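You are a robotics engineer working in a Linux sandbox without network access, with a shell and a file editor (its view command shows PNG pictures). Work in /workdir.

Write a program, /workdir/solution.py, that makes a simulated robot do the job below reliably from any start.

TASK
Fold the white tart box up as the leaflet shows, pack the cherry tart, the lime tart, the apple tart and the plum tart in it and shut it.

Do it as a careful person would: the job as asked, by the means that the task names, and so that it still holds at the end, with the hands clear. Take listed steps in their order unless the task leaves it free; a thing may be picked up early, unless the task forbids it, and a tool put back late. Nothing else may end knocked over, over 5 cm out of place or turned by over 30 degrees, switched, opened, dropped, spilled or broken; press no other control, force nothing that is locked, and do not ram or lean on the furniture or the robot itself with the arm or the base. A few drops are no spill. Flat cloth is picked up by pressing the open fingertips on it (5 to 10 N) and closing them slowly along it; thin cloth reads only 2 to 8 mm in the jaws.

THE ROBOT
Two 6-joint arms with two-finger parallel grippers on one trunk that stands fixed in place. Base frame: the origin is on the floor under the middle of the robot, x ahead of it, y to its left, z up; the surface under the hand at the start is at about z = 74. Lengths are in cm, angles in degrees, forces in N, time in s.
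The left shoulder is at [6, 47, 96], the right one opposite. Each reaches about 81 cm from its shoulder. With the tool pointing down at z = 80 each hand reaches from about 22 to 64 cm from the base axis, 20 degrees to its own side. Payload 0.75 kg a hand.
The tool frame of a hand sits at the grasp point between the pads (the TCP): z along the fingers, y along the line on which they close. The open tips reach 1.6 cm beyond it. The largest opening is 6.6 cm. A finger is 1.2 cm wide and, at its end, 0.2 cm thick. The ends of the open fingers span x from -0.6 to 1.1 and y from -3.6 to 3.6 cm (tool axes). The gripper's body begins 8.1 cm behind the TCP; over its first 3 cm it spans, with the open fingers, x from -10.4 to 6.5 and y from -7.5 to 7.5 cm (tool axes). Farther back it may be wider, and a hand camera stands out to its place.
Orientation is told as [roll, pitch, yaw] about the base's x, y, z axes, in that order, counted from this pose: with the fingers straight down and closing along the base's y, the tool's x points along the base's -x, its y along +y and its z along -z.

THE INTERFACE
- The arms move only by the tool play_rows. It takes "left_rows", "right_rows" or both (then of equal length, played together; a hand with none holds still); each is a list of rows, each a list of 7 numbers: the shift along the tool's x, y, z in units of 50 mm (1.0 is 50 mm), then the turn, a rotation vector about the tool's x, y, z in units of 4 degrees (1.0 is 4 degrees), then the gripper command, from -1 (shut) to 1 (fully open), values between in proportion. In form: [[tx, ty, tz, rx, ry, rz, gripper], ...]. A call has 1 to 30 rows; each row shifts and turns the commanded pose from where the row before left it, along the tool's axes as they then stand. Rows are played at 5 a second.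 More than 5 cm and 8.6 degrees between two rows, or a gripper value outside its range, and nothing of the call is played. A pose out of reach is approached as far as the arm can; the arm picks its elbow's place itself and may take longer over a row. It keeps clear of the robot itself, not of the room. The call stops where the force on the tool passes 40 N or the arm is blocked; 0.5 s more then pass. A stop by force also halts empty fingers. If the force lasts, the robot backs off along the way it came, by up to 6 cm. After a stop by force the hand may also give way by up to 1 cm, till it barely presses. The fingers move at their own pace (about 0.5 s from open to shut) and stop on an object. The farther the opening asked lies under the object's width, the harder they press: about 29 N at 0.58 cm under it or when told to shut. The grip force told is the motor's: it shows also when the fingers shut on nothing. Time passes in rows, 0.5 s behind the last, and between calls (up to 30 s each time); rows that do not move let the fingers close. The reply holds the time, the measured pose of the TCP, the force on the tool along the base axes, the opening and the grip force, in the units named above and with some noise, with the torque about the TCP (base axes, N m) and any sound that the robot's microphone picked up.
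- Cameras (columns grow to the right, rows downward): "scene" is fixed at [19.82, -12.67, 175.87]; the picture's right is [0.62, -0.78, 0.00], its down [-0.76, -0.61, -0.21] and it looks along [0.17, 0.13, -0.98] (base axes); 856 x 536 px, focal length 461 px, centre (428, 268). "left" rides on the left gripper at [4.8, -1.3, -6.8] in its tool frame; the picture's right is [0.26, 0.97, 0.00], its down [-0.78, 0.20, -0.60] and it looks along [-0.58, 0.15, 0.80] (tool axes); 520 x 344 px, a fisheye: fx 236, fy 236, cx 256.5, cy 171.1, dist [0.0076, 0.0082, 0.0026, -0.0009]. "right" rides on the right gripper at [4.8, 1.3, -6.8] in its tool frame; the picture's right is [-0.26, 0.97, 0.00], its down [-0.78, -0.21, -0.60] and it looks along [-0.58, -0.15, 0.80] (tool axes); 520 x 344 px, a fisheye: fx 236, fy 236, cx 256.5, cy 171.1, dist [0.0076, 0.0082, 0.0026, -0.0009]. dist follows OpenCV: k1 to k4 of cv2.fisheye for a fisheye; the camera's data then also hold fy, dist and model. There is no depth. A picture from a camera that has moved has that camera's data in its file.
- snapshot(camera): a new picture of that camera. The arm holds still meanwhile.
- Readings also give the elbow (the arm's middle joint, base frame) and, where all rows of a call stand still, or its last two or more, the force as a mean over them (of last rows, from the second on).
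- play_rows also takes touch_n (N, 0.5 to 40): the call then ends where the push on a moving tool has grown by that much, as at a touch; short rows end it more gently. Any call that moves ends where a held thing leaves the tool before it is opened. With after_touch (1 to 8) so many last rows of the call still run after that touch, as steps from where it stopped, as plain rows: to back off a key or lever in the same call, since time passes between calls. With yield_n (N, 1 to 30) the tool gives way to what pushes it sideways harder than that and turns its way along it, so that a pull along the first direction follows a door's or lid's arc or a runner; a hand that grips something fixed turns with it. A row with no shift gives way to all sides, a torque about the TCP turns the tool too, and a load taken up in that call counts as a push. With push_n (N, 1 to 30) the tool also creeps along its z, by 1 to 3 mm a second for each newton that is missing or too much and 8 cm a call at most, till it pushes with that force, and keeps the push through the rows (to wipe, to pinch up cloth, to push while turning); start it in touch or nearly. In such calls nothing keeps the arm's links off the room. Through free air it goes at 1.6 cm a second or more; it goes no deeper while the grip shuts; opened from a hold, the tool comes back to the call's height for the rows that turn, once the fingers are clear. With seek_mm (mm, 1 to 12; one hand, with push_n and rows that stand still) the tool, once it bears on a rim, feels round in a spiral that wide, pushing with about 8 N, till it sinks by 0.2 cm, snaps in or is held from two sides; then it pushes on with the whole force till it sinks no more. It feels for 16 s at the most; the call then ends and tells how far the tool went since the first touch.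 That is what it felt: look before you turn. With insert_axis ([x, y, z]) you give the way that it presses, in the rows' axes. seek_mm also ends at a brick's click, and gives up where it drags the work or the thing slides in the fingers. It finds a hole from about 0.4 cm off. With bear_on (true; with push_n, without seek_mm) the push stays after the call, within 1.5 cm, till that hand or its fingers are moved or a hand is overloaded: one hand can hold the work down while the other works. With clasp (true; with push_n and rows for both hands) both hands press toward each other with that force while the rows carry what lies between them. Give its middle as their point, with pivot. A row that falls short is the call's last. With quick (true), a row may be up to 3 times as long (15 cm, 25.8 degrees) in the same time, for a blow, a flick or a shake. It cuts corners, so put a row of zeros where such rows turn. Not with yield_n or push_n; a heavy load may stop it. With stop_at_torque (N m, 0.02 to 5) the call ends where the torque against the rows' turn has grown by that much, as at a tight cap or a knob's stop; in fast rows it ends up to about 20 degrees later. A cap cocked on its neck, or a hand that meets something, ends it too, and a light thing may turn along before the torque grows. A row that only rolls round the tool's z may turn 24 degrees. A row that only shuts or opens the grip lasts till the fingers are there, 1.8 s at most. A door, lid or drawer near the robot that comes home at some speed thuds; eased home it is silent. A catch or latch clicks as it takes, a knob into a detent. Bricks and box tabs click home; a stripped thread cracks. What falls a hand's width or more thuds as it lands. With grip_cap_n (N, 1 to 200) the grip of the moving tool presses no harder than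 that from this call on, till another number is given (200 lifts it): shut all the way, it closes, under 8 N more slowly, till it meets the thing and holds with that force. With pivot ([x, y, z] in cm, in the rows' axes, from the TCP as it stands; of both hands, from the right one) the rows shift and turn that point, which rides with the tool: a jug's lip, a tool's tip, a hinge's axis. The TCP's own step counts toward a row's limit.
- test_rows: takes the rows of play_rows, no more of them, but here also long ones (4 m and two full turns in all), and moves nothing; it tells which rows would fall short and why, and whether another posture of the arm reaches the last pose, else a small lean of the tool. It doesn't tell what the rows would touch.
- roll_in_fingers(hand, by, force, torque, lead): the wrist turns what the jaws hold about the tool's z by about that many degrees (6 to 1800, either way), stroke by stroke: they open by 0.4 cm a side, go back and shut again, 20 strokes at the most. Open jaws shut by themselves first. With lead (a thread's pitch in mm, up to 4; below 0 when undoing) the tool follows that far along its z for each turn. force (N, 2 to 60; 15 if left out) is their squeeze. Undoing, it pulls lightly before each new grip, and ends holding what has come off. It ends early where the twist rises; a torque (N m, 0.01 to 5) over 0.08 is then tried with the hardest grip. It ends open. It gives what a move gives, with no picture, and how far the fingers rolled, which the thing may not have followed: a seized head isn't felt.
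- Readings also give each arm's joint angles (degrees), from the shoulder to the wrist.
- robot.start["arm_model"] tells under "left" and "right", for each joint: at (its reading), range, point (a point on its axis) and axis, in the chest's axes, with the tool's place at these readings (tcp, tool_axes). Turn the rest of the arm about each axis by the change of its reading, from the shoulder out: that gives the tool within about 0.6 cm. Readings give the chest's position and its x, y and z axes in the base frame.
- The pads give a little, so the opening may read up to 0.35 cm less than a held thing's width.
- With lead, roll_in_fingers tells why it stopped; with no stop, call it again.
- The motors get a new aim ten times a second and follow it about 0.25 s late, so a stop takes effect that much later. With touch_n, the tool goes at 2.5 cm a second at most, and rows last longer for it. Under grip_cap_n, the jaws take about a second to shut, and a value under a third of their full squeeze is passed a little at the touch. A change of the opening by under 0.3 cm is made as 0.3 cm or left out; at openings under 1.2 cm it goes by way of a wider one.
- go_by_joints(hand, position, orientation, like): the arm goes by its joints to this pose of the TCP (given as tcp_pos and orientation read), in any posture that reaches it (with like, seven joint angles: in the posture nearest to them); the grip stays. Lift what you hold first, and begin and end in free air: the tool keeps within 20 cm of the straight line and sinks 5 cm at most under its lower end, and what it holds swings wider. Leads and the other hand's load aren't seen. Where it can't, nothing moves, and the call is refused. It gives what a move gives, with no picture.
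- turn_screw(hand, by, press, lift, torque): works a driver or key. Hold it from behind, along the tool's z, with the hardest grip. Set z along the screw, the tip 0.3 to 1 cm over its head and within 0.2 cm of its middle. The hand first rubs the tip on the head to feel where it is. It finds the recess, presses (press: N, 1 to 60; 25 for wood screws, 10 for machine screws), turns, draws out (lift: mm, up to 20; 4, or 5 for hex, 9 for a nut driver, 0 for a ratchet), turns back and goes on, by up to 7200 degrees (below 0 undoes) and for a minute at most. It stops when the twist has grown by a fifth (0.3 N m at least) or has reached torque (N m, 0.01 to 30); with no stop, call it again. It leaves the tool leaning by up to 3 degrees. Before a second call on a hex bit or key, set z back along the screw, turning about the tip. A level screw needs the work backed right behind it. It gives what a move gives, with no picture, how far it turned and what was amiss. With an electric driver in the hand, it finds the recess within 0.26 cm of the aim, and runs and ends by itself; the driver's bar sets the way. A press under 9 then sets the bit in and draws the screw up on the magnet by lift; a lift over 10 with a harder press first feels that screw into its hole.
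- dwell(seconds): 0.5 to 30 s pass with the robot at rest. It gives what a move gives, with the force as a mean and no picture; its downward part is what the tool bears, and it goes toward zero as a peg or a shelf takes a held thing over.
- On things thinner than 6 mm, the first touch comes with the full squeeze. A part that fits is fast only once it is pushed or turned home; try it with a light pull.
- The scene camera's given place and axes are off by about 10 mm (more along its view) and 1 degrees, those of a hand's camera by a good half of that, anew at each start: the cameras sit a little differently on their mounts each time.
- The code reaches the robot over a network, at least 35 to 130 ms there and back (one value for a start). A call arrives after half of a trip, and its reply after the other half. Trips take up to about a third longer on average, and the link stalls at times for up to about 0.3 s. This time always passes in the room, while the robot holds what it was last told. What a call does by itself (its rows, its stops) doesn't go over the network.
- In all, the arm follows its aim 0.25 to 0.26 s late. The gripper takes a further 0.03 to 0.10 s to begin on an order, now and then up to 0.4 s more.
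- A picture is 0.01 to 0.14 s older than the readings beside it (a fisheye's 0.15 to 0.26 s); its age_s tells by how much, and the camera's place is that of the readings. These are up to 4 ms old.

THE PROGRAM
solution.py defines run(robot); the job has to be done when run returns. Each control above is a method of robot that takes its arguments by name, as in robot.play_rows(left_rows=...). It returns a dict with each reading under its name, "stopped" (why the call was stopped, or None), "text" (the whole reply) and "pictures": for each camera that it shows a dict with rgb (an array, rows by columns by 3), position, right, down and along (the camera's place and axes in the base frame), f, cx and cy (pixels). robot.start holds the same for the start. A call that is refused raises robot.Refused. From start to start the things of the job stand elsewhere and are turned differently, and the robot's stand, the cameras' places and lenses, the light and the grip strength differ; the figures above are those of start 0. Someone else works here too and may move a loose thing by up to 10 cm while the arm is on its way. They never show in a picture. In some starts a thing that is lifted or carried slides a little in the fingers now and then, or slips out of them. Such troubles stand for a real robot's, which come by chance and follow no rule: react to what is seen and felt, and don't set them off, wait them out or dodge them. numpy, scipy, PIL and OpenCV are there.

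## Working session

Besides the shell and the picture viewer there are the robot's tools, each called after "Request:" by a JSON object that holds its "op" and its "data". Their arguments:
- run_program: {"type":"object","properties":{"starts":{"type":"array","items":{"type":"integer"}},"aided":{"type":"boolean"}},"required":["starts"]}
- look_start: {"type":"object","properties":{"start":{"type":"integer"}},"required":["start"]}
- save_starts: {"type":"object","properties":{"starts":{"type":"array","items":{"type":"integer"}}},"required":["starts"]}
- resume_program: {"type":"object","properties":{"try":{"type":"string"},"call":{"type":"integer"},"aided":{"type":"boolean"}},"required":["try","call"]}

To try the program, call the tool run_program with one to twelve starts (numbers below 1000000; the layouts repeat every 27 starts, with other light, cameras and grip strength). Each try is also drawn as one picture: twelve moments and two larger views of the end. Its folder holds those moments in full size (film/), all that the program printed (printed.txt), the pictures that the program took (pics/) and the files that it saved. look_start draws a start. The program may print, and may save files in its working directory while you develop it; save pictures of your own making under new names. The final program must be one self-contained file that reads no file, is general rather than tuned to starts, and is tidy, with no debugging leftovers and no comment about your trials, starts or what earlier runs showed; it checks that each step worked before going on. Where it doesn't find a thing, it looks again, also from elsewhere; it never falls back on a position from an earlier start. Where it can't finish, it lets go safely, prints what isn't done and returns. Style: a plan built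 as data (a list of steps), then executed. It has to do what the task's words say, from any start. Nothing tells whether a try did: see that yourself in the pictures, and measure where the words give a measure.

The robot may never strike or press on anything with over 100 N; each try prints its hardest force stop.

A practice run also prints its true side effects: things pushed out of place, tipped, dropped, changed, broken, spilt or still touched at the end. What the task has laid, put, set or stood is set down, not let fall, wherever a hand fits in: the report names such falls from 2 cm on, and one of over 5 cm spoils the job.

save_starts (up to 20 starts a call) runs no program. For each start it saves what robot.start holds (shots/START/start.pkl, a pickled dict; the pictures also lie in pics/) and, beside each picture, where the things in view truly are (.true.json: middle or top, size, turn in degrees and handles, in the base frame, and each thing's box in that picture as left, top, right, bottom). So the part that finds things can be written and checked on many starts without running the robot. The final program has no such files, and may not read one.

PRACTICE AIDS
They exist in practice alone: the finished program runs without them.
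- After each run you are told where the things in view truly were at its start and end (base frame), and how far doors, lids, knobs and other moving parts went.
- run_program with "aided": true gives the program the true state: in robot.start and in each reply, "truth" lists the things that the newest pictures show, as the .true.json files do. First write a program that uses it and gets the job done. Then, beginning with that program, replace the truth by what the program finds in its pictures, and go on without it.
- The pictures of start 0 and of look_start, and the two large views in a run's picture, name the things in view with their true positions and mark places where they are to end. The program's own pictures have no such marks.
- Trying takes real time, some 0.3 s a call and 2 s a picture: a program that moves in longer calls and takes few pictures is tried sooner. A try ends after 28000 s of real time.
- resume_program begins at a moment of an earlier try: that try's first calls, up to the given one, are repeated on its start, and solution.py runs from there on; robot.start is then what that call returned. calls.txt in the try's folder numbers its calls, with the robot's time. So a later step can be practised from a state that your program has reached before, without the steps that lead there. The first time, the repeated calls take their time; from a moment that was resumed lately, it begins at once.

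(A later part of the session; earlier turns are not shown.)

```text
truly, parts that move: white tart box left lid wing turns from 90 (shut) to 0 (open) degrees: 0 at the start, 0 to 160.1 on the way, 89.4 at the end; white tart box lid turns from 90 (shut) to 0 (open) degrees: 0 at the start, -1.8 to 93.9 on the way, 93.9 at the end; white tart box left back ear turns from 90 (shut) to 0 (open) degrees: 0 at the start, -21.1 to 172 on the way, 89.8 at the end; white tart box back wall turns from 90 (shut) to 0 (open) degrees: -0 at the start, -0.7 to 90.6 on the way, 87.6 at the end; white tart box lid flap turns from 90 (shut) to 0 (open) degrees: 0 at the start, 0 to 116.1 on the way, 85.8 at the end; white tart box right lid wing turns from 90 (shut) to 0 (open) degrees: 0 at the start, 0 to 164.4 on the way, 92 at the end; white tart box left side turns from 90 (shut) to 0 (open) degrees: -0 at the start, -0 to 144 on the way, 89.6 at the end; white tart box right back ear turns from 90 (shut) to 0 (open) degrees: 0 at the start, -13.2 to 172 on the way, 89.7 at the end

start 1167: the program ran to its end; ended at 967 s after 655 calls; force stops 0; side effects: none; picture: runs/088_start1167/film.png
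truly, at the start (base frame, cm): white tart box middle [46.8, 1.8, 74.1], turned -162.0 degrees; cherry tart middle [46.7, 30.9, 74.9], turned 121.0 degrees; white tart box inside top [46.9, 1.6, 74.3], turned -162.0 degrees; lime tart middle [39.4, -31.4, 74.9], turned -43.0 degrees; apple tart middle [62.5, 28.4, 74.9], turned 14.0 degrees; plum tart middle [69.8, -25.7, 74.9], turned 5.0 degrees; white tart box right back ear middle [39.9, -11.7, 74.1], turned to 0.0 degrees (shut 90.0, open 0.0); white tart box right side middle [36.6, -1.5, 74.1], turned to -0.0 degrees (shut 90.0, open 0.0); white tart box right lid wing middle [44.2, -21.4, 74.1], turned to 0.0 degrees (shut 90.0, open 0.0); white tart box back wall middle [50.1, -8.4, 74.1], turned to -0.0 degrees (shut 90.0, open 0.0); white tart box right front ear middle [33.3, 8.7, 74.1], turned to -0.0 degrees (shut 90.0, open 0.0); white tart box lid middle [53.3, -18.1, 74.1], turned to 0.0 degrees (shut 90.0, open 0.0); white tart box wall top middle [42.6, 14.7, 74.1], turned to -0.0 degrees (shut 90.0, open 0.0); white tart box inner wall middle [41.7, 17.4, 74.1], turned to -0.0 degrees (shut 90.0, open 0.0); white tart box front wall middle [43.5, 12.0, 74.1], turned to -0.0 degrees (shut 90.0, open 0.0); white tart box left back ear middle [60.3, -5.1, 74.1], turned to 0.0 degrees (shut 90.0, open 0.0)
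truly, at the end (base frame, cm): white tart box inside top [39.3, 2.2, 74.3], turned -179.0 degrees; white tart box wall top middle [39.2, 10.2, 79.3], turned to 89.4 degrees (shut 90.0, open 0.0); white tart box front wall middle [39.2, 10.5, 76.7], turned to 89.4 degrees (shut 90.0, open 0.0); white tart box inner wall middle [39.2, 9.8, 76.7], turned to 89.8 degrees (shut 90.0, open 0.0); white tart box lid middle [39.3, 1.7, 78.9], turned to 94.7 degrees (shut 90.0, open 0.0); white tart box right side middle [31.1, 2.2, 76.7], turned to 89.7 degrees (shut 90.0, open 0.0); white tart box right lid wing middle [31.6, 1.8, 76.9], turned to 90.9 degrees (shut 90.0, open 0.0); white tart box left side middle [47.5, 2.5, 76.7], turned to 89.7 degrees (shut 90.0, open 0.0); white tart box back wall middle [39.4, -5.9, 76.7], turned to 87.8 degrees (shut 90.0, open 0.0); hand wheel middle [40.3, 44.8, 75.7], turned -90.0 degrees; drain bung middle [51.8, 42.0, 77.1], turned -90.0 degrees; spindle holder middle [54.8, 42.0, 75.2], turned -90.0 degrees; press spindle middle [57.8, 42.0, 78.3], turned -90.0 degrees; pressing plate middle [54.8, 53.0, 79.5], turned -90.0 degrees; basket handle middle [60.0, -46.8, 80.6], turned 0.0 degrees; tart box leaflet middle [79.6, 10.1, 87.3], turned -96.0 degrees
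truly, parts that move: white tart box right back ear turns from 90 (shut) to 0 (open) degrees: 0 at the start, -14.2 to 172 on the way, 89.7 at the end; white tart box right side turns from 90 (shut) to 0 (open) degrees: -0 at the start, -0 to 141.4 on the way, 89.7 at the end; white tart box right lid wing turns from 90 (shut) to 0 (open) degrees: 0 at the start, 0 to 161 on the way, 90.9 at the end; white tart box back wall turns from 90 (shut) to 0 (open) degrees: -0 at the start, -0.9 to 90.6 on the way, 87.8 at the end; white tart box right front ear turns from 90 (shut) to 0 (open) degrees: -0 at the start, -14.2 to 172 on the way, 89.6 at the end; white tart box lid turns from 90 (shut) to 0 (open) degrees: 0 at the start, -1 to 94.7 on the way, 94.7 at the end; white tart box wall top turns from 90 (shut) to 0 (open) degrees: -0 at the start, -0 to 90.1 on the way, 89.4 at the end; white tart box inner wall turns from 90 (shut) to 0 (open) degrees: -0 at the start, -0 to 124.2 on the way, 89.8 at the end

start 1172: the program ran to its end; ended at 385 s after 286 calls; force stops 0; side effects: tart box is still touched; tart box left side is still touched; picture: runs/088_start1172/film.png
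truly, at the start (base frame, cm): white tart box middle [47.1, -0.4, 74.1], turned -166.0 degrees; cherry tart middle [39.6, 27.2, 74.9], turned 133.0 degrees; white tart box inside top [47.2, -0.6, 74.3], turned -166.0 degrees; lime tart middle [37.4, -30.0, 74.9], turned -157.0 degrees; apple tart middle [65.7, 15.0, 74.9], turned 24.0 degrees; plum tart middle [58.5, -39.4, 74.9], turned -131.0 degrees; white tart box right lid wing middle [43.0, -23.4, 74.1], turned to 0.0 degrees (shut 90.0, open 0.0); white tart box lid middle [52.3, -20.7, 74.1], turned to 0.0 degrees (shut 90.0, open 0.0); white tart box right back ear middle [39.4, -13.4, 74.1], turned to 0.0 degrees (shut 90.0, open 0.0); white tart box lid flap middle [54.7, -30.1, 74.1], turned to 0.0 degrees (shut 90.0, open 0.0); white tart box back wall middle [49.8, -10.8, 74.1], turned to -0.0 degrees (shut 90.0, open 0.0); white tart box left lid wing middle [61.7, -18.6, 74.1], turned to 0.0 degrees (shut 90.0, open 0.0); white tart box right front ear middle [34.1, 7.4, 74.1], turned to -0.0 degrees (shut 90.0, open 0.0); white tart box right side middle [36.7, -3.0, 74.1], turned to -0.0 degrees (shut 90.0, open 0.0); white tart box left back ear middle [60.1, -8.1, 74.1], turned to 0.0 degrees (shut 90.0, open 0.0); basket handle middle [60.0, -51.8, 80.6], turned 0.0 degrees
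truly, at the end (base frame, cm): white tart box middle [32.8, 5.3, 93.3], turned -175.0 degrees; cherry tart middle [45.5, 30.3, 74.9], turned 150.0 degrees; white tart box inside top [32.9, 5.2, 93.4], turned -175.0 degrees; lime tart middle [38.7, -37.6, 74.9], turned -172.0 degrees; apple tart middle [65.7, 15.0, 74.9], turned 24.0 degrees; plum tart middle [58.5, -39.4, 74.9], turned -131.0 degrees; white tart box left front ear middle [40.9, 16.8, 87.7], turned to 0.1 degrees (shut 90.0, open 0.0); white tart box left side middle [41.6, 6.1, 87.4], turned to 17.5 degrees (shut 90.0, open 0.0); white tart box front wall middle [32.1, 16.0, 93.6], turned to 0.1 degrees (shut 90.0, open 0.0); white tart box lid flap middle [34.0, -25.2, 91.5], turned to 0.1 degrees (shut 90.0, open 0.0); white tart box wall top middle [31.9, 18.9, 93.6], turned to 0.9 degrees (shut 90.0, open 0.0); white tart box inner wall middle [32.6, 21.4, 94.7], turned to 29.0 degrees (shut 90.0, open 0.0); white tart box right lid wing middle [26.2, -16.5, 98.1], turned to 0.3 degrees (shut 90.0, open 0.0); white tart box left back ear middle [42.3, -4.6, 87.1], turned to 0.1 degrees (shut 90.0, open 0.0); white tart box lid middle [33.8, -15.5, 92.2], turned to -1.3 degrees (shut 90.0, open 0.0); white tart box right front ear middle [26.9, 15.5, 100.8], turned to -0.4 degrees (shut 90.0, open 0.0)
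truly, parts that move: white tart box right lid wing turns from 90 (shut) to 0 (open) degrees: 0 at the start, 0 to 0.4 on the way, 0.3 at the end; white tart box lid turns from 90 (shut) to 0 (open) degrees: 0 at the start, -1.3 to 0 on the way, -1.3 at the end; white tart box right back ear turns from 90 (shut) to 0 (open) degrees: 0 at the start, -15 to 0 on the way, -0.3 at the end; white tart box lid flap turns from 90 (shut) to 0 (open) degrees: 0 at the start, 0 to 0.1 on the way, 0.1 at the end; white tart box back wall turns from 90 (shut) to 0 (open) degrees: -0 at the start, -0 to -0 on the way, 0 at the end; white tart box left lid wing turns from 90 (shut) to 0 (open) degrees: 0 at the start, 0 to 0.3 on the way, 0.3 at the end; white tart box right front ear turns from 90 (shut) to 0 (open) degrees: -0 at the start, -15.1 to 0.1 on the way, -0.4 at the end; white tart box right side turns from 90 (shut) to 0 (open) degrees: -0 at the start, -0 to 141.9 on the way, 81 at the end
Trying again to fold up the far side: the box is not to be seen as it should be
Trying again to fold up the far side: the box is not to be seen as it should be
Trying again to fold up the far side: the box is not to be seen as it should be
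Trying again to fold up the far side: the box is not to be seen as it should be
Trying again to fold up the far side: the box is not to be seen as it should be
FAILED the box is not to be seen as it should be

start 1175: the program ran to its end; ended at 991 s after 687 calls; force stops 0; side effects: none; picture: runs/088_start1175/film.png
truly, at the start (base frame, cm): white tart box middle [47.7, 9.1, 74.1], turned -176.0 degrees; cherry tart middle [39.0, 33.4, 74.9], turned -161.0 degrees; white tart box inside top [47.7, 8.9, 74.3], turned -176.0 degrees; lime tart middle [47.6, -30.4, 74.9], turned 126.0 degrees; apple tart middle [66.6, 24.1, 74.9], turned 91.0 degrees; plum tart middle [57.6, -34.2, 74.9], turned 1.0 degrees; white tart box right front ear middle [36.3, 19.2, 74.1], turned to -0.0 degrees (shut 90.0, open 0.0); white tart box right lid wing middle [39.4, -12.7, 74.1], turned to 0.0 degrees (shut 90.0, open 0.0); white tart box wall top middle [46.8, 22.7, 74.1], turned to -0.0 degrees (shut 90.0, open 0.0); white tart box front wall middle [47.0, 19.8, 74.1], turned to -0.0 degrees (shut 90.0, open 0.0); white tart box inner wall middle [46.6, 25.5, 74.1], turned to -0.0 degrees (shut 90.0, open 0.0); white tart box right side middle [37.0, 8.4, 74.1], turned to -0.0 degrees (shut 90.0, open 0.0); white tart box right back ear middle [37.7, -2.2, 74.1], turned to 0.0 degrees (shut 90.0, open 0.0); white tart box lid middle [49.0, -11.8, 74.1], turned to 0.0 degrees (shut 90.0, open 0.0); white tart box lid flap middle [49.6, -21.5, 74.1], turned to 0.0 degrees (shut 90.0, open 0.0); white tart box back wall middle [48.3, -1.6, 74.1], turned to -0.0 degrees (shut 90.0, open 0.0)
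truly, at the end (base frame, cm): white tart box wall top middle [39.7, 10.6, 79.3], turned to 89.7 degrees (shut 90.0, open 0.0); white tart box front wall middle [39.7, 11.0, 76.7], turned to 89.4 degrees (shut 90.0, open 0.0); white tart box inner wall middle [39.7, 10.3, 76.7], turned to 89.5 degrees (shut 90.0, open 0.0); white tart box lid middle [39.8, 2.1, 78.9], turned to 94.8 degrees (shut 90.0, open 0.0); white tart box right side middle [31.6, 2.6, 76.7], turned to 89.7 degrees (shut 90.0, open 0.0); white tart box right lid wing middle [32.1, 2.2, 76.9], turned to 90.8 degrees (shut 90.0, open 0.0); white tart box left side middle [48.0, 2.9, 76.7], turned to 89.7 degrees (shut 90.0, open 0.0); white tart box back wall middle [39.9, -5.5, 76.7], turned to 87.7 degrees (shut 90.0, open 0.0); hand wheel middle [40.3, 44.8, 75.7], turned -90.0 degrees; drain bung middle [51.8, 42.0, 77.1], turned -90.0 degrees; spindle holder middle [54.8, 42.0, 75.2], turned -90.0 degrees; press spindle middle [57.8, 42.0, 78.3], turned -90.0 degrees; pressing plate middle [54.8, 53.0, 79.5], turned -90.0 degrees; basket handle middle [60.0, -46.8, 80.6], turned 0.0 degrees; basket handle middle [60.0, -51.2, 80.6], turned 0.0 degrees
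truly, parts that move: white tart box right front ear turns from 90 (shut) to 0 (open) degrees: -0 at the start, -27 to 172 on the way, 89.6 at the end; white tart box right lid wing turns from 90 (shut) to 0 (open) degrees: 0 at the start, 0 to 162.2 on the way, 90.8 at the end; white tart box wall top turns from 90 (shut) to 0 (open) degrees: -0 at the start, -0 to 90.4 on the way, 89.7 at the end; white tart box front wall turns from 90 (shut) to 0 (open) degrees: -0 at the start, -0.2 to 90.8 on the way, 89.4 at the end; white tart box inner wall turns from 90 (shut) to 0 (open) degrees: -0 at the start, -0.1 to 122.7 on the way, 89.5 at the end; white tart box right side turns from 90 (shut) to 0 (open) degrees: -0 at the start, -0 to 146.1 on the way, 89.7 at the end; white tart box right back ear turns from 90 (shut) to 0 (open) degrees: 0 at the start, -26.9 to 172 on the way, 89.5 at the end; white tart box lid turns from 90 (shut) to 0 (open) degrees: 0 at the start, -0.4 to 94.8 on the way, 94.8 at the end
Trying again to make room round the blank: the lime tart is not under the hand

start 1177: the program ran to its end; ended at 942 s after 641 calls; force stops 0; side effects: none; picture: runs/088_start1177/film.png
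truly, at the start (base frame, cm): white tart box middle [48.7, 0.1, 74.1], turned -170.0 degrees; cherry tart middle [42.4, 27.7, 74.9], turned 16.0 degrees; white tart box inside top [48.7, -0.1, 74.3], turned -170.0 degrees; lime tart middle [43.8, -39.7, 74.9], turned 109.0 degrees; apple tart middle [60.5, 24.3, 74.9], turned 118.0 degrees; plum tart middle [54.1, -40.0, 74.9], turned -162.0 degrees; white tart box right lid wing middle [42.8, -22.5, 74.1], turned to 0.0 degrees (shut 90.0, open 0.0); white tart box right back ear middle [39.9, -12.3, 74.1], turned to 0.0 degrees (shut 90.0, open 0.0); white tart box right front ear middle [36.3, 8.8, 74.1], turned to -0.0 degrees (shut 90.0, open 0.0); white tart box lid middle [52.2, -20.5, 74.1], turned to 0.0 degrees (shut 90.0, open 0.0); white tart box right side middle [38.1, -1.7, 74.1], turned to -0.0 degrees (shut 90.0, open 0.0); white tart box back wall middle [50.5, -10.5, 74.1], turned to -0.0 degrees (shut 90.0, open 0.0); white tart box lid flap middle [53.9, -30.1, 74.1], turned to 0.0 degrees (shut 90.0, open 0.0); white tart box wall top middle [46.3, 13.5, 74.1], turned to -0.0 degrees (shut 90.0, open 0.0); white tart box front wall middle [46.8, 10.7, 74.1], turned to -0.0 degrees (shut 90.0, open 0.0); white tart box inner wall middle [45.8, 16.3, 74.1], turned to -0.0 degrees (shut 90.0, open 0.0)
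truly, at the end (base frame, cm): white tart box wall top middle [39.0, 10.6, 79.3], turned to 86.4 degrees (shut 90.0, open 0.0); white tart box front wall middle [39.0, 10.9, 76.7], turned to 89.4 degrees (shut 90.0, open 0.0); white tart box inner wall middle [39.0, 10.2, 76.8], turned to 92.8 degrees (shut 90.0, open 0.0); white tart box lid middle [39.1, 2.0, 79.0], turned to 93.7 degrees (shut 90.0, open 0.0); white tart box right side middle [30.9, 2.7, 76.7], turned to 89.5 degrees (shut 90.0, open 0.0); white tart box left side middle [47.3, 2.8, 76.7], turned to 89.5 degrees (shut 90.0, open 0.0); hand wheel middle [40.3, 39.8, 75.7], turned -90.0 degrees; drain bung middle [51.8, 37.0, 77.1], turned -90.0 degrees; white tart box back wall middle [39.1, -5.5, 76.7], turned to 88.0 degrees (shut 90.0, open 0.0); spindle holder middle [54.8, 37.0, 75.2], turned -90.0 degrees; press spindle middle [57.8, 37.0, 78.3], turned -90.0 degrees; thumb nut middle [44.3, 50.5, 74.7], turned -90.0 degrees; pressing plate middle [54.8, 48.0, 79.5], turned -90.0 degrees
truly, parts that move: white tart box right lid wing turns from 90 (shut) to 0 (open) degrees: 0 at the start, 0 to 161.2 on the way, 90 at the end; white tart box right back ear turns from 90 (shut) to 0 (open) degrees: 0 at the start, -22.8 to 172 on the way, 89.8 at the end; white tart box right front ear turns from 90 (shut) to 0 (open) degrees: -0 at the start, -22.8 to 172 on the way, 89.6 at the end; white tart box lid turns from 90 (shut) to 0 (open) degrees: 0 at the start, -1.4 to 93.7 on the way, 93.7 at the end; white tart box right side turns from 90 (shut) to 0 (open) degrees: -0 at the start, -0 to 144.6 on the way, 89.5 at the end; white tart box back wall turns from 90 (shut) to 0 (open) degrees: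 -0 at the start, -0.8 to 90.6 on the way, 88 at the end; white tart box lid flap turns from 90 (shut) to 0 (open) degrees: 0 at the start, 0 to 109.1 on the way, 86.1 at the end; white tart box wall top turns from 90 (shut) to 0 (open) degrees: -0 at the start, -0 to 87.3 on the way, 86.4 at the end

start 1182: the program ran to its end; ended at 1034 s after 669 calls; force stops 0; side effects: none; picture: runs/088_start1182/film.png
truly, at the start (base frame, cm): white tart box middle [46.6, 4.0, 74.1], turned 151.0 degrees; cherry tart middle [38.6, 31.7, 74.9], turned 84.0 degrees; white tart box inside top [46.5, 3.9, 74.3], turned 151.0 degrees; lime tart middle [44.7, -29.5, 74.9], turned 171.0 degrees; apple tart middle [54.4, 30.4, 74.9], turned 172.0 degrees; plum tart middle [71.9, -29.2, 74.9], turned 160.0 degrees; white tart box right front ear middle [42.5, 18.6, 74.1], turned to -0.0 degrees (shut 90.0, open 0.0); white tart box right side middle [37.3, 9.2, 74.1], turned to -0.0 degrees (shut 90.0, open 0.0); white tart box lid middle [36.4, -14.3, 74.1], turned to -0.0 degrees (shut 90.0, open 0.0); white tart box right lid wing middle [27.8, -9.8, 74.1], turned to 0.0 degrees (shut 90.0, open 0.0); white tart box lid flap middle [31.6, -22.7, 74.1], turned to 0.0 degrees (shut 90.0, open 0.0); white tart box front wall middle [51.8, 13.4, 74.1], turned to -0.0 degrees (shut 90.0, open 0.0); white tart box wall top middle [53.3, 15.9, 74.1], turned to -0.0 degrees (shut 90.0, open 0.0); white tart box inner wall middle [54.6, 18.4, 74.1], turned to -0.0 degrees (shut 90.0, open 0.0); white tart box left lid wing middle [44.7, -19.3, 74.1], turned to 0.0 degrees (shut 90.0, open 0.0); white tart box back wall middle [41.4, -5.3, 74.1], turned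 to -0.0 degrees (shut 90.0, open 0.0)
truly, at the end (base frame, cm): white tart box wall top middle [39.8, 10.6, 79.3], turned to 89.3 degrees (shut 90.0, open 0.0); white tart box front wall middle [39.8, 10.9, 76.7], turned to 89.4 degrees (shut 90.0, open 0.0); white tart box inner wall middle [39.8, 10.2, 76.7], turned to 89.9 degrees (shut 90.0, open 0.0); white tart box lid middle [39.8, 2.1, 78.9], turned to 94.1 degrees (shut 90.0, open 0.0); white tart box right side middle [31.6, 2.7, 76.7], turned to 89.6 degrees (shut 90.0, open 0.0); white tart box right lid wing middle [32.1, 2.3, 76.9], turned to 89.7 degrees (shut 90.0, open 0.0); white tart box left side middle [47.9, 2.7, 76.7], turned to 89.6 degrees (shut 90.0, open 0.0); white tart box back wall middle [39.8, -5.5, 76.7], turned to 88.4 degrees (shut 90.0, open 0.0); hand wheel middle [40.3, 44.8, 75.7], turned -90.0 degrees; drain bung middle [51.8, 42.0, 77.1], turned -90.0 degrees; spindle holder middle [54.8, 42.0, 75.2], turned -90.0 degrees; press spindle middle [57.8, 42.0, 78.3], turned -90.0 degrees; thumb nut middle [37.3, 55.5, 74.7], turned -90.0 degrees; pressing plate middle [54.8, 53.0, 79.5], turned -90.0 degrees; basket handle middle [60.0, -46.8, 80.6], turned 0.0 degrees; tart box leaflet middle [79.4, 8.7, 87.3], turned -87.0 degrees
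truly, parts that move: white tart box right front ear turns from 90 (shut) to 0 (open) degrees: -0 at the start, -19.2 to 172 on the way, 89.6 at the end; white tart box right side turns from 90 (shut) to 0 (open) degrees: -0 at the start, -0 to 143.3 on the way, 89.6 at the end; white tart box lid turns from 90 (shut) to 0 (open) degrees: -0 at the start, -0.4 to 94.1 on the way, 94.1 at the end; white tart box right lid wing turns from 90 (shut) to 0 (open) degrees: 0 at the start, 0 to 158.9 on the way, 89.7 at the end; white tart box lid flap turns from 90 (shut) to 0 (open) degrees: 0 at the start, 0 to 112.8 on the way, 85.7 at the end; white tart box front wall turns from 90 (shut) to 0 (open) degrees: -0 at the start, -0.2 to 90.8 on the way, 89.4 at the end; white tart box wall top turns from 90 (shut) to 0 (open) degrees: -0 at the start, -0 to 90.5 on the way, 89.3 at the end; white tart box inner wall turns from 90 (shut) to 0 (open) degrees: -0 at the start, -0 to 124.2 on the way, 89.9 at the end

start 1183: the program ran to its end; ended at 940 s after 630 calls; force stops 0; side effects: none; picture: runs/088_start1183/film.png
truly, at the start (base frame, cm): white tart box middle [46.3, 5.7, 74.1], turned 170.0 degrees; cherry tart middle [41.0, 32.1, 74.9], turned 102.0 degrees; white tart box inside top [46.3, 5.5, 74.3], turned 170.0 degrees; lime tart middle [35.1, -39.2, 74.9], turned 178.0 degrees; apple tart middle [66.5, 24.3, 74.9], turned 15.0 degrees; plum tart middle [37.0, -30.1, 74.9], turned 27.0 degrees; white tart box right front ear middle [37.6, 18.1, 74.1], turned to -0.0 degrees (shut 90.0, open 0.0); white tart box lid middle [42.7, -14.9, 74.1], turned to 0.0 degrees (shut 90.0, open 0.0); white tart box right lid wing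 middle [33.2, -13.6, 74.1], turned to 0.0 degrees (shut 90.0, open 0.0); white tart box lid flap middle [41.1, -24.5, 74.1], turned to 0.0 degrees (shut 90.0, open 0.0); white tart box front wall middle [48.2, 16.2, 74.1], turned to -0.0 degrees (shut 90.0, open 0.0); white tart box wall top middle [48.7, 19.1, 74.1], turned to -0.0 degrees (shut 90.0, open 0.0); white tart box right side middle [35.8, 7.5, 74.1], turned to -0.0 degrees (shut 90.0, open 0.0); white tart box inner wall middle [49.2, 21.9, 74.1], turned to -0.0 degrees (shut 90.0, open 0.0); white tart box left lid wing middle [52.2, -16.9, 74.1], turned to 0.0 degrees (shut 90.0, open 0.0); white tart box back wall middle [44.5, -4.9, 74.1], turned to -0.0 degrees (shut 90.0, open 0.0)
truly, at the end (base frame, cm): white tart box wall top middle [40.2, 10.2, 79.2], turned to 90.8 degrees (shut 90.0, open 0.0); white tart box front wall middle [40.2, 10.6, 76.7], turned to 89.4 degrees (shut 90.0, open 0.0); white tart box inner wall middle [40.2, 9.9, 76.7], turned to 88.4 degrees (shut 90.0, open 0.0); white tart box lid middle [40.3, 1.7, 78.9], turned to 94.8 degrees (shut 90.0, open 0.0); white tart box right side middle [32.2, 2.3, 76.7], turned to 89.7 degrees (shut 90.0, open 0.0); white tart box right lid wing middle [32.6, 1.8, 76.9], turned to 90.1 degrees (shut 90.0, open 0.0); white tart box left side middle [48.5, 2.5, 76.7], turned to 89.7 degrees (shut 90.0, open 0.0); white tart box back wall middle [40.5, -5.9, 76.7], turned to 87.7 degrees (shut 90.0, open 0.0); hand wheel middle [40.3, 44.8, 75.7], turned -90.0 degrees; drain bung middle [51.8, 42.0, 77.1], turned -90.0 degrees; spindle holder middle [54.8, 42.0, 75.2], turned -90.0 degrees; press spindle middle [57.8, 42.0, 78.3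], turned -90.0 degrees; thumb nut middle [37.3, 55.5, 74.7], turned -90.0 degrees; thumb nut middle [44.3, 55.5, 74.7], turned -90.0 degrees; pressing plate middle [54.8, 53.0, 79.5], turned -90.0 degrees; basket handle middle [60.0, -46.8, 80.6], turned 0.0 degrees
truly, parts that move: white tart box right front ear turns from 90 (shut) to 0 (open) degrees: -0 at the start, -14.7 to 172 on the way, 89.6 at the end; white tart box lid turns from 90 (shut) to 0 (open) degrees: 0 at the start, -0.3 to 94.8 on the way, 94.8 at the end; white tart box right lid wing turns from 90 (shut) to 0 (open) degrees: 0 at the start, 0 to 161.2 on the way, 90.1 at the end; white tart box lid flap turns from 90 (shut) to 0 (open) degrees: 0 at the start, 0 to 113.3 on the way, 84.9 at the end; white tart box front wall turns from 90 (shut) to 0 (open) degrees: -0 at the start, -0.2 to 91.5 on the way, 89.4 at the end; white tart box wall top turns from 90 (shut) to 0 (open) degrees: -0 at the start, -0 to 92.2 on the way, 90.8 at the end; white tart box right side turns from 90 (shut) to 0 (open) degrees: -0 at the start, -0 to 141.7 on the way, 89.7 at the end; white tart box inner wall turns from 90 (shut) to 0 (open) degrees: -0 at the start, -0 to 123.6 on the way, 88.4 at the end

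start 1184: the program ran to its end; ended at 1026 s after 699 calls; force stops 0; side effects: none; picture: runs/088_start1184/film.png
truly, at the start (base frame, cm): white tart box middle [48.2, -0.8, 74.1], turned -165.0 degrees; cherry tart middle [47.8, 33.0, 74.9], turned -155.0 degrees; white tart box inside top [48.3, -1.0, 74.3], turned -165.0 degrees; lime tart middle [43.2, -35.4, 74.9], turned 121.0 degrees; apple tart middle [63.9, 29.5, 74.9], turned -68.0 degrees; plum tart middle [70.0, -32.9, 74.9], turned 2.0 degrees; white tart box inner wall middle [44.0, 15.1, 74.1], turned to -0.0 degrees (shut 90.0, open 0.0); white tart box wall top middle [44.7, 12.4, 74.1], turned to -0.0 degrees (shut 90.0, open 0.0); white tart box front wall middle [45.5, 9.6, 74.1], turned to -0.0 degrees (shut 90.0, open 0.0); white tart box right front ear middle [35.1, 6.9, 74.1], turned to -0.0 degrees (shut 90.0, open 0.0); white tart box right back ear middle [40.6, -13.9, 74.1], turned to 0.0 degrees (shut 90.0, open 0.0); white tart box right lid wing middle [44.3, -23.8, 74.1], turned to 0.0 degrees (shut 90.0, open 0.0); white tart box right side middle [37.9, -3.5, 74.1], turned to -0.0 degrees (shut 90.0, open 0.0); white tart box left front ear middle [55.8, 12.3, 74.1], turned to -0.0 degrees (shut 90.0, open 0.0); white tart box back wall middle [50.9, -11.2, 74.1], turned to -0.0 degrees (shut 90.0, open 0.0); white tart box lid middle [53.6, -21.0, 74.1], turned to 0.0 degrees (shut 90.0, open 0.0)
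truly, at the end (base frame, cm): white tart box wall top middle [39.4, 10.3, 79.3], turned to 89.6 degrees (shut 90.0, open 0.0); white tart box front wall middle [39.4, 10.7, 76.7], turned to 89.4 degrees (shut 90.0, open 0.0); white tart box inner wall middle [39.4, 9.9, 76.7], turned to 89.6 degrees (shut 90.0, open 0.0); white tart box lid middle [39.5, 1.8, 79.0], turned to 94.0 degrees (shut 90.0, open 0.0); white tart box right side middle [31.4, 2.3, 76.7], turned to 89.6 degrees (shut 90.0, open 0.0); white tart box left side middle [47.7, 2.6, 76.7], turned to 89.6 degrees (shut 90.0, open 0.0); white tart box back wall middle [39.7, -5.8, 76.7], turned to 87.7 degrees (shut 90.0, open 0.0); hand wheel middle [40.3, 44.8, 75.7], turned -90.0 degrees; drain bung middle [51.8, 42.0, 77.1], turned -90.0 degrees; spindle holder middle [54.8, 42.0, 75.2], turned -90.0 degrees; press spindle middle [57.8, 42.0, 78.3], turned -90.0 degrees; thumb nut middle [37.3, 55.5, 74.7], turned -90.0 degrees; thumb nut middle [44.3, 55.5, 74.7], turned -90.0 degrees; pressing plate middle [54.8, 53.0, 79.5], turned -90.0 degrees; basket handle middle [60.0, -46.8, 80.6], turned 0.0 degrees; tart box leaflet middle [76.6, -2.4, 87.3], turned -91.0 degrees
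truly, parts that move: white tart box inner wall turns from 90 (shut) to 0 (open) degrees: -0 at the start, -0 to 122.4 on the way, 89.6 at the end; white tart box wall top turns from 90 (shut) to 0 (open) degrees: -0 at the start, -0 to 91.1 on the way, 89.6 at the end; white tart box front wall turns from 90 (shut) to 0 (open) degrees: -0 at the start, -0.2 to 90.9 on the way, 89.4 at the end; white tart box right front ear turns from 90 (shut) to 0 (open) degrees: -0 at the start, -22.8 to 172 on the way, 89.6 at the end; white tart box right back ear turns from 90 (shut) to 0 (open) degrees: 0 at the start, -22.8 to 172 on the way, 89.9 at the end; white tart box right lid wing turns from 90 (shut) to 0 (open) degrees: 0 at the start, 0 to 161 on the way, 88 at the end; white tart box right side turns from 90 (shut) to 0 (open) degrees: -0 at the start, -0 to 144.6 on the way, 89.6 at the end; white tart box left front ear turns from 90 (shut) to 0 (open) degrees: -0 at the start, -14.5 to 172 on the way, 89.6 at the end

start 1169: the program ran to its end; ended at 978 s after 684 calls; force stops 0; side effects: none; picture: runs/088_start1169/film.png
truly, at the start (base frame, cm): white tart box middle [51.2, 0.2, 74.1], turned 175.0 degrees; cherry tart middle [36.0, 28.2, 74.9], turned 167.0 degrees; white tart box inside top [51.2, 0.1, 74.3], turned 175.0 degrees; lime tart middle [65.6, -33.4, 74.9], turned 61.0 degrees; apple tart middle [47.0, 25.3, 74.9], turned -4.0 degrees; plum tart middle [38.6, -37.9, 74.9], turned 130.0 degrees; white tart box right front ear middle [41.5, 11.9, 74.1], turned to -0.0 degrees (shut 90.0, open 0.0); white tart box right side middle [40.6, 1.1, 74.1], turned to -0.0 degrees (shut 90.0, open 0.0); white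 tart box right lid wing middle [39.8, -20.1, 74.1], turned to 0.0 degrees (shut 90.0, open 0.0); white tart box front wall middle [52.2, 10.9, 74.1], turned to -0.0 degrees (shut 90.0, open 0.0); white tart box wall top middle [52.4, 13.8, 74.1], turned to -0.0 degrees (shut 90.0, open 0.0); white tart box right back ear middle [39.7, -9.5, 74.1], turned to 0.0 degrees (shut 90.0, open 0.0); white tart box inner wall middle [52.7, 16.6, 74.1], turned to -0.0 degrees (shut 90.0, open 0.0); white tart box lid middle [49.4, -20.6, 74.1], turned to 0.0 degrees (shut 90.0, open 0.0); white tart box lid flap middle [48.6, -30.3, 74.1], turned to 0.0 degrees (shut 90.0, open 0.0); white tart box back wall middle [50.3, -10.5, 74.1], turned to -0.0 degrees (shut 90.0, open 0.0)
truly, at the end (base frame, cm): white tart box wall top middle [41.1, 9.9, 79.3], turned to 89.5 degrees (shut 90.0, open 0.0); white tart box front wall middle [41.1, 10.2, 76.7], turned to 89.4 degrees (shut 90.0, open 0.0); white tart box inner wall middle [41.1, 9.5, 76.7], turned to 89.7 degrees (shut 90.0, open 0.0); white tart box lid middle [41.0, 1.4, 79.0], turned to 94.3 degrees (shut 90.0, open 0.0); white tart box right side middle [32.9, 2.2, 76.7], turned to 89.6 degrees (shut 90.0, open 0.0); white tart box right lid wing middle [33.3, 1.7, 77.0], turned to 90.5 degrees (shut 90.0, open 0.0); white tart box left side middle [49.2, 1.9, 76.7], turned to 89.6 degrees (shut 90.0, open 0.0); press spindle middle [52.8, 37.0, 78.3], turned -90.0 degrees; spindle holder middle [49.8, 37.0, 75.2], turned -90.0 degrees; hand wheel middle [35.3, 39.8, 75.7], turned -90.0 degrees; white tart box back wall middle [40.9, -6.2, 76.7], turned to 87.7 degrees (shut 90.0, open 0.0); pressing plate middle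 [49.8, 48.0, 79.5], turned -90.0 degrees; thumb nut middle [39.3, 50.5, 74.7], turned -90.0 degrees; thumb nut middle [32.3, 50.5, 74.7], turned -90.0 degrees; basket handle middle [55.0, -51.8, 80.6], turned 0.0 degrees; basket handle middle [55.0, -56.2, 80.6], turned 0.0 degrees
truly, parts that move: white tart box right front ear turns from 90 (shut) to 0 (open) degrees: -0 at the start, -51.4 to 172 on the way, 89.6 at the end; white tart box right side turns from 90 (shut) to 0 (open) degrees: -0 at the start, -0 to 152.7 on the way, 89.6 at the end; white tart box right lid wing turns from 90 (shut) to 0 (open) degrees: 0 at the start, 0 to 160.9 on the way, 90.5 at the end; white tart box front wall turns from 90 (shut) to 0 (open) degrees: -0 at the start, -0.2 to 90.8 on the way, 89.4 at the end; white tart box wall top turns from 90 (shut) to 0 (open) degrees: -0 at the start, -0 to 90.9 on the way, 89.5 at the end; white tart box right back ear turns from 90 (shut) to 0 (open) degrees: 0 at the start, -51.4 to 172 on the way, 89.5 at the end; white tart box inner wall turns from 90 (shut) to 0 (open) degrees: -0 at the start, -0 to 122.5 on the way, 89.7 at the end; white tart box lid turns from 90 (shut) to 0 (open) degrees: 0 at the start, -0.4 to 94.3 on the way, 94.3 at the end

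start 1173: the program ran to its end; ended at 1005 s after 669 calls; force stops 0; side effects: none; picture: runs/088_start1173/film.png
truly, at the start (base frame, cm): white tart box middle [44.6, 2.4, 74.1], turned 151.0 degrees; cherry tart middle [31.3, 29.3, 74.9], turned -138.0 degrees; white tart box inside top [44.5, 2.2, 74.3], turned 151.0 degrees; lime tart middle [45.2, -34.4, 74.9], turned 145.0 degrees; apple tart middle [68.1, 19.1, 74.9], turned -136.0 degrees; plum tart middle [54.6, -35.2, 74.9], turned -168.0 degrees; white tart box right side middle [35.2, 7.5, 74.1], turned to -0.0 degrees (shut 90.0, open 0.0); white tart box right front ear middle [40.3, 16.9, 74.1], turned to -0.0 degrees (shut 90.0, open 0.0); white tart box lid middle [34.6, -16.0, 74.1], turned to 0.0 degrees (shut 90.0, open 0.0); white tart box right back ear middle [30.1, -1.9, 74.1], turned to 0.0 degrees (shut 90.0, open 0.0); white tart box right lid wing middle [25.9, -11.7, 74.1], turned to 0.0 degrees (shut 90.0, open 0.0); white tart box back wall middle [39.5, -7.1, 74.1], turned to -0.0 degrees (shut 90.0, open 0.0); white tart box front wall middle [49.7, 11.8, 74.1], turned to -0.0 degrees (shut 90.0, open 0.0); white tart box lid flap middle [29.9, -24.6, 74.1], turned to 0.0 degrees (shut 90.0, open 0.0); white tart box wall top middle [51.1, 14.3, 74.1], turned to -0.0 degrees (shut 90.0, open 0.0); white tart box left lid wing middle [42.9, -20.9, 74.1], turned to 0.0 degrees (shut 90.0, open 0.0)
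truly, at the end (base frame, cm): white tart box inside top [39.6, 2.2, 74.3], turned 180.0 degrees; white tart box wall top middle [39.6, 10.2, 79.3], turned to 88.6 degrees (shut 90.0, open 0.0); white tart box front wall middle [39.6, 10.5, 76.7], turned to 89.4 degrees (shut 90.0, open 0.0); white tart box inner wall middle [39.6, 9.8, 76.8], turned to 90.6 degrees (shut 90.0, open 0.0); white tart box lid flap middle [39.6, 9.4, 76.6], turned to 86.8 degrees (shut 90.0, open 0.0); white tart box lid middle [39.6, 1.7, 79.0], turned to 93.2 degrees (shut 90.0, open 0.0); white tart box right lid wing middle [31.9, 2.0, 77.0], turned to 90.0 degrees (shut 90.0, open 0.0); white tart box right side middle [31.4, 2.4, 76.7], turned to 89.6 degrees (shut 90.0, open 0.0); drain bung middle [46.8, 37.0, 77.1], turned -90.0 degrees; white tart box left side middle [47.8, 2.3, 76.7], turned to 89.6 degrees (shut 90.0, open 0.0); hand wheel middle [35.3, 39.8, 75.7], turned -90.0 degrees; press spindle middle [52.8, 37.0, 78.3], turned -90.0 degrees; spindle holder middle [49.8, 37.0, 75.2], turned -90.0 degrees; white tart box back wall middle [39.6, -5.9, 76.7], turned to 89.0 degrees (shut 90.0, open 0.0); pressing plate middle [49.8, 48.0, 79.5], turned -90.0 degrees; basket handle middle [55.0, -51.8, 80.6], turned 0.0 degrees
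truly, parts that move: white tart box right side turns from 90 (shut) to 0 (open) degrees: -0 at the start, -0 to 149.5 on the way, 89.6 at the end; white tart box right front ear turns from 90 (shut) to 0 (open) degrees: -0 at the start, -38 to 172 on the way, 89.6 at the end; white tart box lid turns from 90 (shut) to 0 (open) degrees: 0 at the start, -1.1 to 93.2 on the way, 93.2 at the end; white tart box right back ear turns from 90 (shut) to 0 (open) degrees: 0 at the start, -37.9 to 172 on the way, 91.4 at the end; white tart box right lid wing turns from 90 (shut) to 0 (open) degrees: 0 at the start, 0 to 161 on the way, 90 at the end; white tart box back wall turns from 90 (shut) to 0 (open) degrees: -0 at the start, -0.8 to 90.6 on the way, 89 at the end; white tart box front wall turns from 90 (shut) to 0 (open) degrees: -0 at the start, -0.2 to 90.7 on the way, 89.4 at the end; white tart box lid flap turns from 90 (shut) to 0 (open) degrees: 0 at the start, 0 to 114.3 on the way, 86.8 at the end
Trying again to make room round the blank: the lime tart is not under the hand
```

```bash
cd /workdir/runs; sed -n '/^STEP 5/,$p' 088_start1172/log.txt | cut -c1-165 | awk '/RETRY/{n++} n<1' | tail -32; echo; sed -n '/^STEP 17/,$p' 088_start1208/log.txt | grep -v "^\[" | grep "SEE\|stroke\|LEVEL\|BITE" | sed -e "s/'front.*'wing-'/'wing-'/" -e "s/, 'front ear-.*}/}/" | cut -c1-70 | paste - - - - | cut -c1-150
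```

```text
   [203] right TRUTH ([39.8, 5.9, 74.2], 1.0, 0) {'rim': 1.2, 'inner': 29.3}
   SEE [40.02  5.49  0.62] {'inner': 31.6, 'side-': 81.0} 0.81
[204] t=285 r want [-13.41 -36.34  21.6 ] off [0.19 0.14 0.17] r [ 0.1 -0.3 -0.2] F [3. 2. 0.] T [ 0.05 -0.03  0.08] w 6.6 gf 0.0
[205] t=286 l want [-3.55  5.85 12.1 ] off [-0.1  -0.03 -0.11] r [-0.1 -0.1 -0.1] F [-4.  4. -0.] T [-0.01  0.01 -0.05] w 6.56 gf 0.1
   [206] left TRUTH ([39.8, 5.9, 74.2], 1.0, 0) {'rim': 1.2, 'inner': 29.3, 'side-': 81.3}
[207] t=288 l want [ 2.45  5.85 12.1 ] off [ 0.37  0.3  -0.13] r [-0.2 -0.2  0.1] F [-7.  6.  1.] T [-0.01 -0.05  0.06] w 6.56 gf 0.1
   [208] left TRUTH ([39.8, 5.9, 74.2], 1.0, 0) {'rim': 1.2, 'inner': 29.3, 'side-': 81.3}
   [209] right TRUTH ([39.8, 5.9, 74.2], 1.0, 0) {'rim': 1.2, 'inner': 29.3, 'side-': 81.3}
   SEE [39.95  5.42  0.67] {'inner': 31.4, 'side-': 80.8} 0.77
   stroke -1 0 44 0 1.8
[210] t=290 l want [7.2  6.3  3.01] off [0.22 0.22 0.02] r [-0.1 -0.3  0.1] F [-8.  6.  2.] T [-0.   -0.08  0.02] w 6.56 gf 0.1
[211] t=291 l want [7.2 6.3 0.8] off [ 0.17  0.3  -0.17] r [-0.1 -0.3  0.1] F [-3.  2.  3.] T [-0.05 -0.03  0.04] w 6.56 gf 0.0
[212] t=293 l want [7.2 6.3 0.8] off [ 0.16 -0.05  0.11] r [-0.1 -0.2  0.6] F [-8.  7.  0.] T [-0.08 -0.06 -0.08] w 6.56 gf 0.0
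[213] t=294 l want [7.2 6.3 0.8] off [-0.15  0.1  -0.45] r [-0.1  0.   0.6] F [ 6. -5. -3.] T [ 0.02 -0.08  0.03] w 6.56 gf 0.1
[214] t=295 l want [7.99 6.3  0.28] off [-0.19  0.23  0.04] r [0.4 0.2 0.5] F [-4.  4. 19.] T [-0.05  0.76  0.05] w 6.6 gf 1.0
[215] t=297 l want [7.99 6.3  0.27] off [-0.17  0.22  0.04] r [ 0.3  0.2 -0. ] F [-8.  6. 20.] T [-0.    0.65  0.05] w 6.6 gf 1.1
[216] t=298 l want [7.99 6.3  0.27] off [-0.19  0.2   0.06] r [ 0.5  0.2 -0. ] F [-7.  7. 21.] T [-0.08  0.32  0.11] w 6.6 gf 1.4
[217] t=300 l want [7.99 6.3  0.27] off [-0.17  0.19  0.07] r [ 0.6  0.  -0.1] F [-11.   8.  22.] T [-0.11 -0.13  0.17] w 6.58 gf 0.2
   LEVEL -2.5 0.59
[218] t=302 l want [7.93 6.3  0.26] off [0.2  0.17 0.07] r [ 0.3 -0.4 -0. ] F [ 2. -0. 11.] T [-0.07  0.35  0.02] w 6.19 gf 9.6
   BITE 0.74 of 0.65
[219] t=305 l want [7.2 6.3 0.3] off [-0.11  0.29  0.06] r [-1.2  1.   2.3] F [ 8. -2. 15.] T [-0.06  0.13 -0.03] w 5.18 gf 5.4
   [220] right TRUTH ([39.5, 5.6, 74.1], 4.0, 0) {'rim': 1.1, 'inner': 29.2, 'side+': 49.4, 'side-': 81.2}
[221] t=308 l want [7.2 6.3 8. ] off [-0.01 -0.07  0.32] r [ 0.2 -0.2  0.1] F [-7.  6. -0.] T [ 0.06 -0.11  0.03] w 6.6 gf 0.3
[222] t=310 l want [-3.55  5.85 12.1 ] off [-0.05  0.04 -0.53] r [0.4 0.  0.2] F [ 4. -6. -2.] T [ 0.05 -0.09 -0.08] w 6.59 gf 0.1
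   [223] left TRUTH ([26.6, 5.2, 88.7], 5.0, 38) {'rim': 1.0, 'inner': 29.0, 'lid': -1.2, 'side+': 19.5}
[224] t=311 l want [ 2.45  5.85 12.1 ] off [ 0.31  0.2  -0.18] r [-0.2 -0.4  0.1] F [-6.  6.  0.] T [ 0.07 -0.13 -0.05] w 6.59 gf 0.1
   [225] left TRUTH ([32.9, 5.5, 89.0], 4.0, 38) {'rim': 1.0, 'inner': 29.0, 'lid': -1.3, 'side+': 18.8}
   [226] right TRUTH ([32.9, 5.5, 89.0], 4.0, 38) {'rim': 1.0, 'inner': 29.0, 'lid': -1.3, 'side+': 18.7}
   SEE [38.66  4.7   3.14] {'inner': 31.4, 'side+': 6.0, 'side-': 80.8} 0.11
   [227] scene TRUTH ([32.9, 5.5, 89.0], 4.0, 38) {'rim': 1.0, 'inner': 29.0, 'lid': -1.3, 'side+': 18.6}
   SEE [33.91  5.62  4.62] {'inner': 31.4, 'side-': 80.8} 0.1

   SEE [46.09  2.36 -1.56] {'front': 87.9, 'rim': 90.4, 'inner': 90.0,	   SEE [45.96  2.27 -1.68] {'wing-': 46.1} 0.83	   stroke -1 0 32 0 1.5	   LEVE
   BITE 0.55 of 0.8	   SEE [46.21  2.53 -1.28] {'wing-': 44.1} 0.86	   stroke -1 0 32 0 1.5	   LEVEL -1.2 0.43
   LEVEL -1.2 0.32	   LEVEL -1.2 -0.02	   BITE 1.09 of 0.8	   SEE [46.31  2.36 -1.16] {'wing-': 42.9} 0.85
   stroke -1 0 32 0 1.5	   LEVEL -1.2 0.32	   LEVEL -1.2 0.41	   LEVEL -1.2 0.04
   BITE 1.06 of 0.8	   SEE [46.38  2.22 -1.26] {'wing-': 47.9} 0.84	   stroke -1 0 32 0 1.5	   LEVEL -1.2 0.57
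   LEVEL -1.2 0.33	   LEVEL -1.2 0.3	   BITE 0.97 of 0.8	   SEE [46.3   1.93 -1.63] {'wing-': 46.9} 0.84
   stroke -1 0 32 0 1.5	   LEVEL -1.2 0.5	   LEVEL -1.2 0.32	   LEVEL -1.2 0.27
   BITE 0.49 of 0.8	   SEE [46.22  1.64 -1.75] {'wing-': 46.5} 0.84	   stroke -1 0 32 0 1.5	   LEVEL -1.2 0.38
   LEVEL -1.2 0.03	   BITE 1.27 of 0.8	   SEE [46.4   1.66 -1.39] {'wing-': 36.2} 0.88	   stroke -1 0 32 0 1.5
   LEVEL -1.2 0.03	   BITE 1.06 of 0.8	   SEE [46.63  1.81 -1.12] {'wing-': 21.0} 0.87	   stroke -1 0 32 0 1.8
   LEVEL -1.2 0.06	   BITE 0.52 of 0.8	   SEE [46.66  1.9  -0.97] {'wing-': 31.9} 0.87	   stroke -1 0 32 0 1.5
   LEVEL -1.2 0.04	   BITE 0.85 of 0.8	   SEE [46.87  2.06 -0.56] {'wing-': 19.5} 0.89	   stroke -1 0 36 0 1.5
   LEVEL -1.2 0.07	   BITE 0.34 of 0.8	   SEE [46.96  2.15 -0.47] {'wing-': 19.6} 0.89	   stroke -1 0 36 0 1.5
   LEVEL -1.2 0.03	   BITE 0.49 of 0.8	   SEE [46.96  2.22 -0.33] {'wing-': 19.6} 0.91	   stroke -1 0 36 0 1.5
   LEVEL -1.2 0.05	   BITE 0.4 of 0.8	   SEE [47.1   2.35 -0.07] {'wing-': 2.2} 0.92	   stroke -1 0 36 0 1.7
   LEVEL -4.0 0.02	   BITE 0.58 of 1.1	   SEE [47.03  2.43  0.24] {'wing-': 20.8} 0.9	   stroke -1 0 32 0 1.8
   LEVEL -1.2 0.06	   BITE 0.1 of 0.8	   SEE [47.06  2.5   0.35] {'wing-': 31.5} 0.94	
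```

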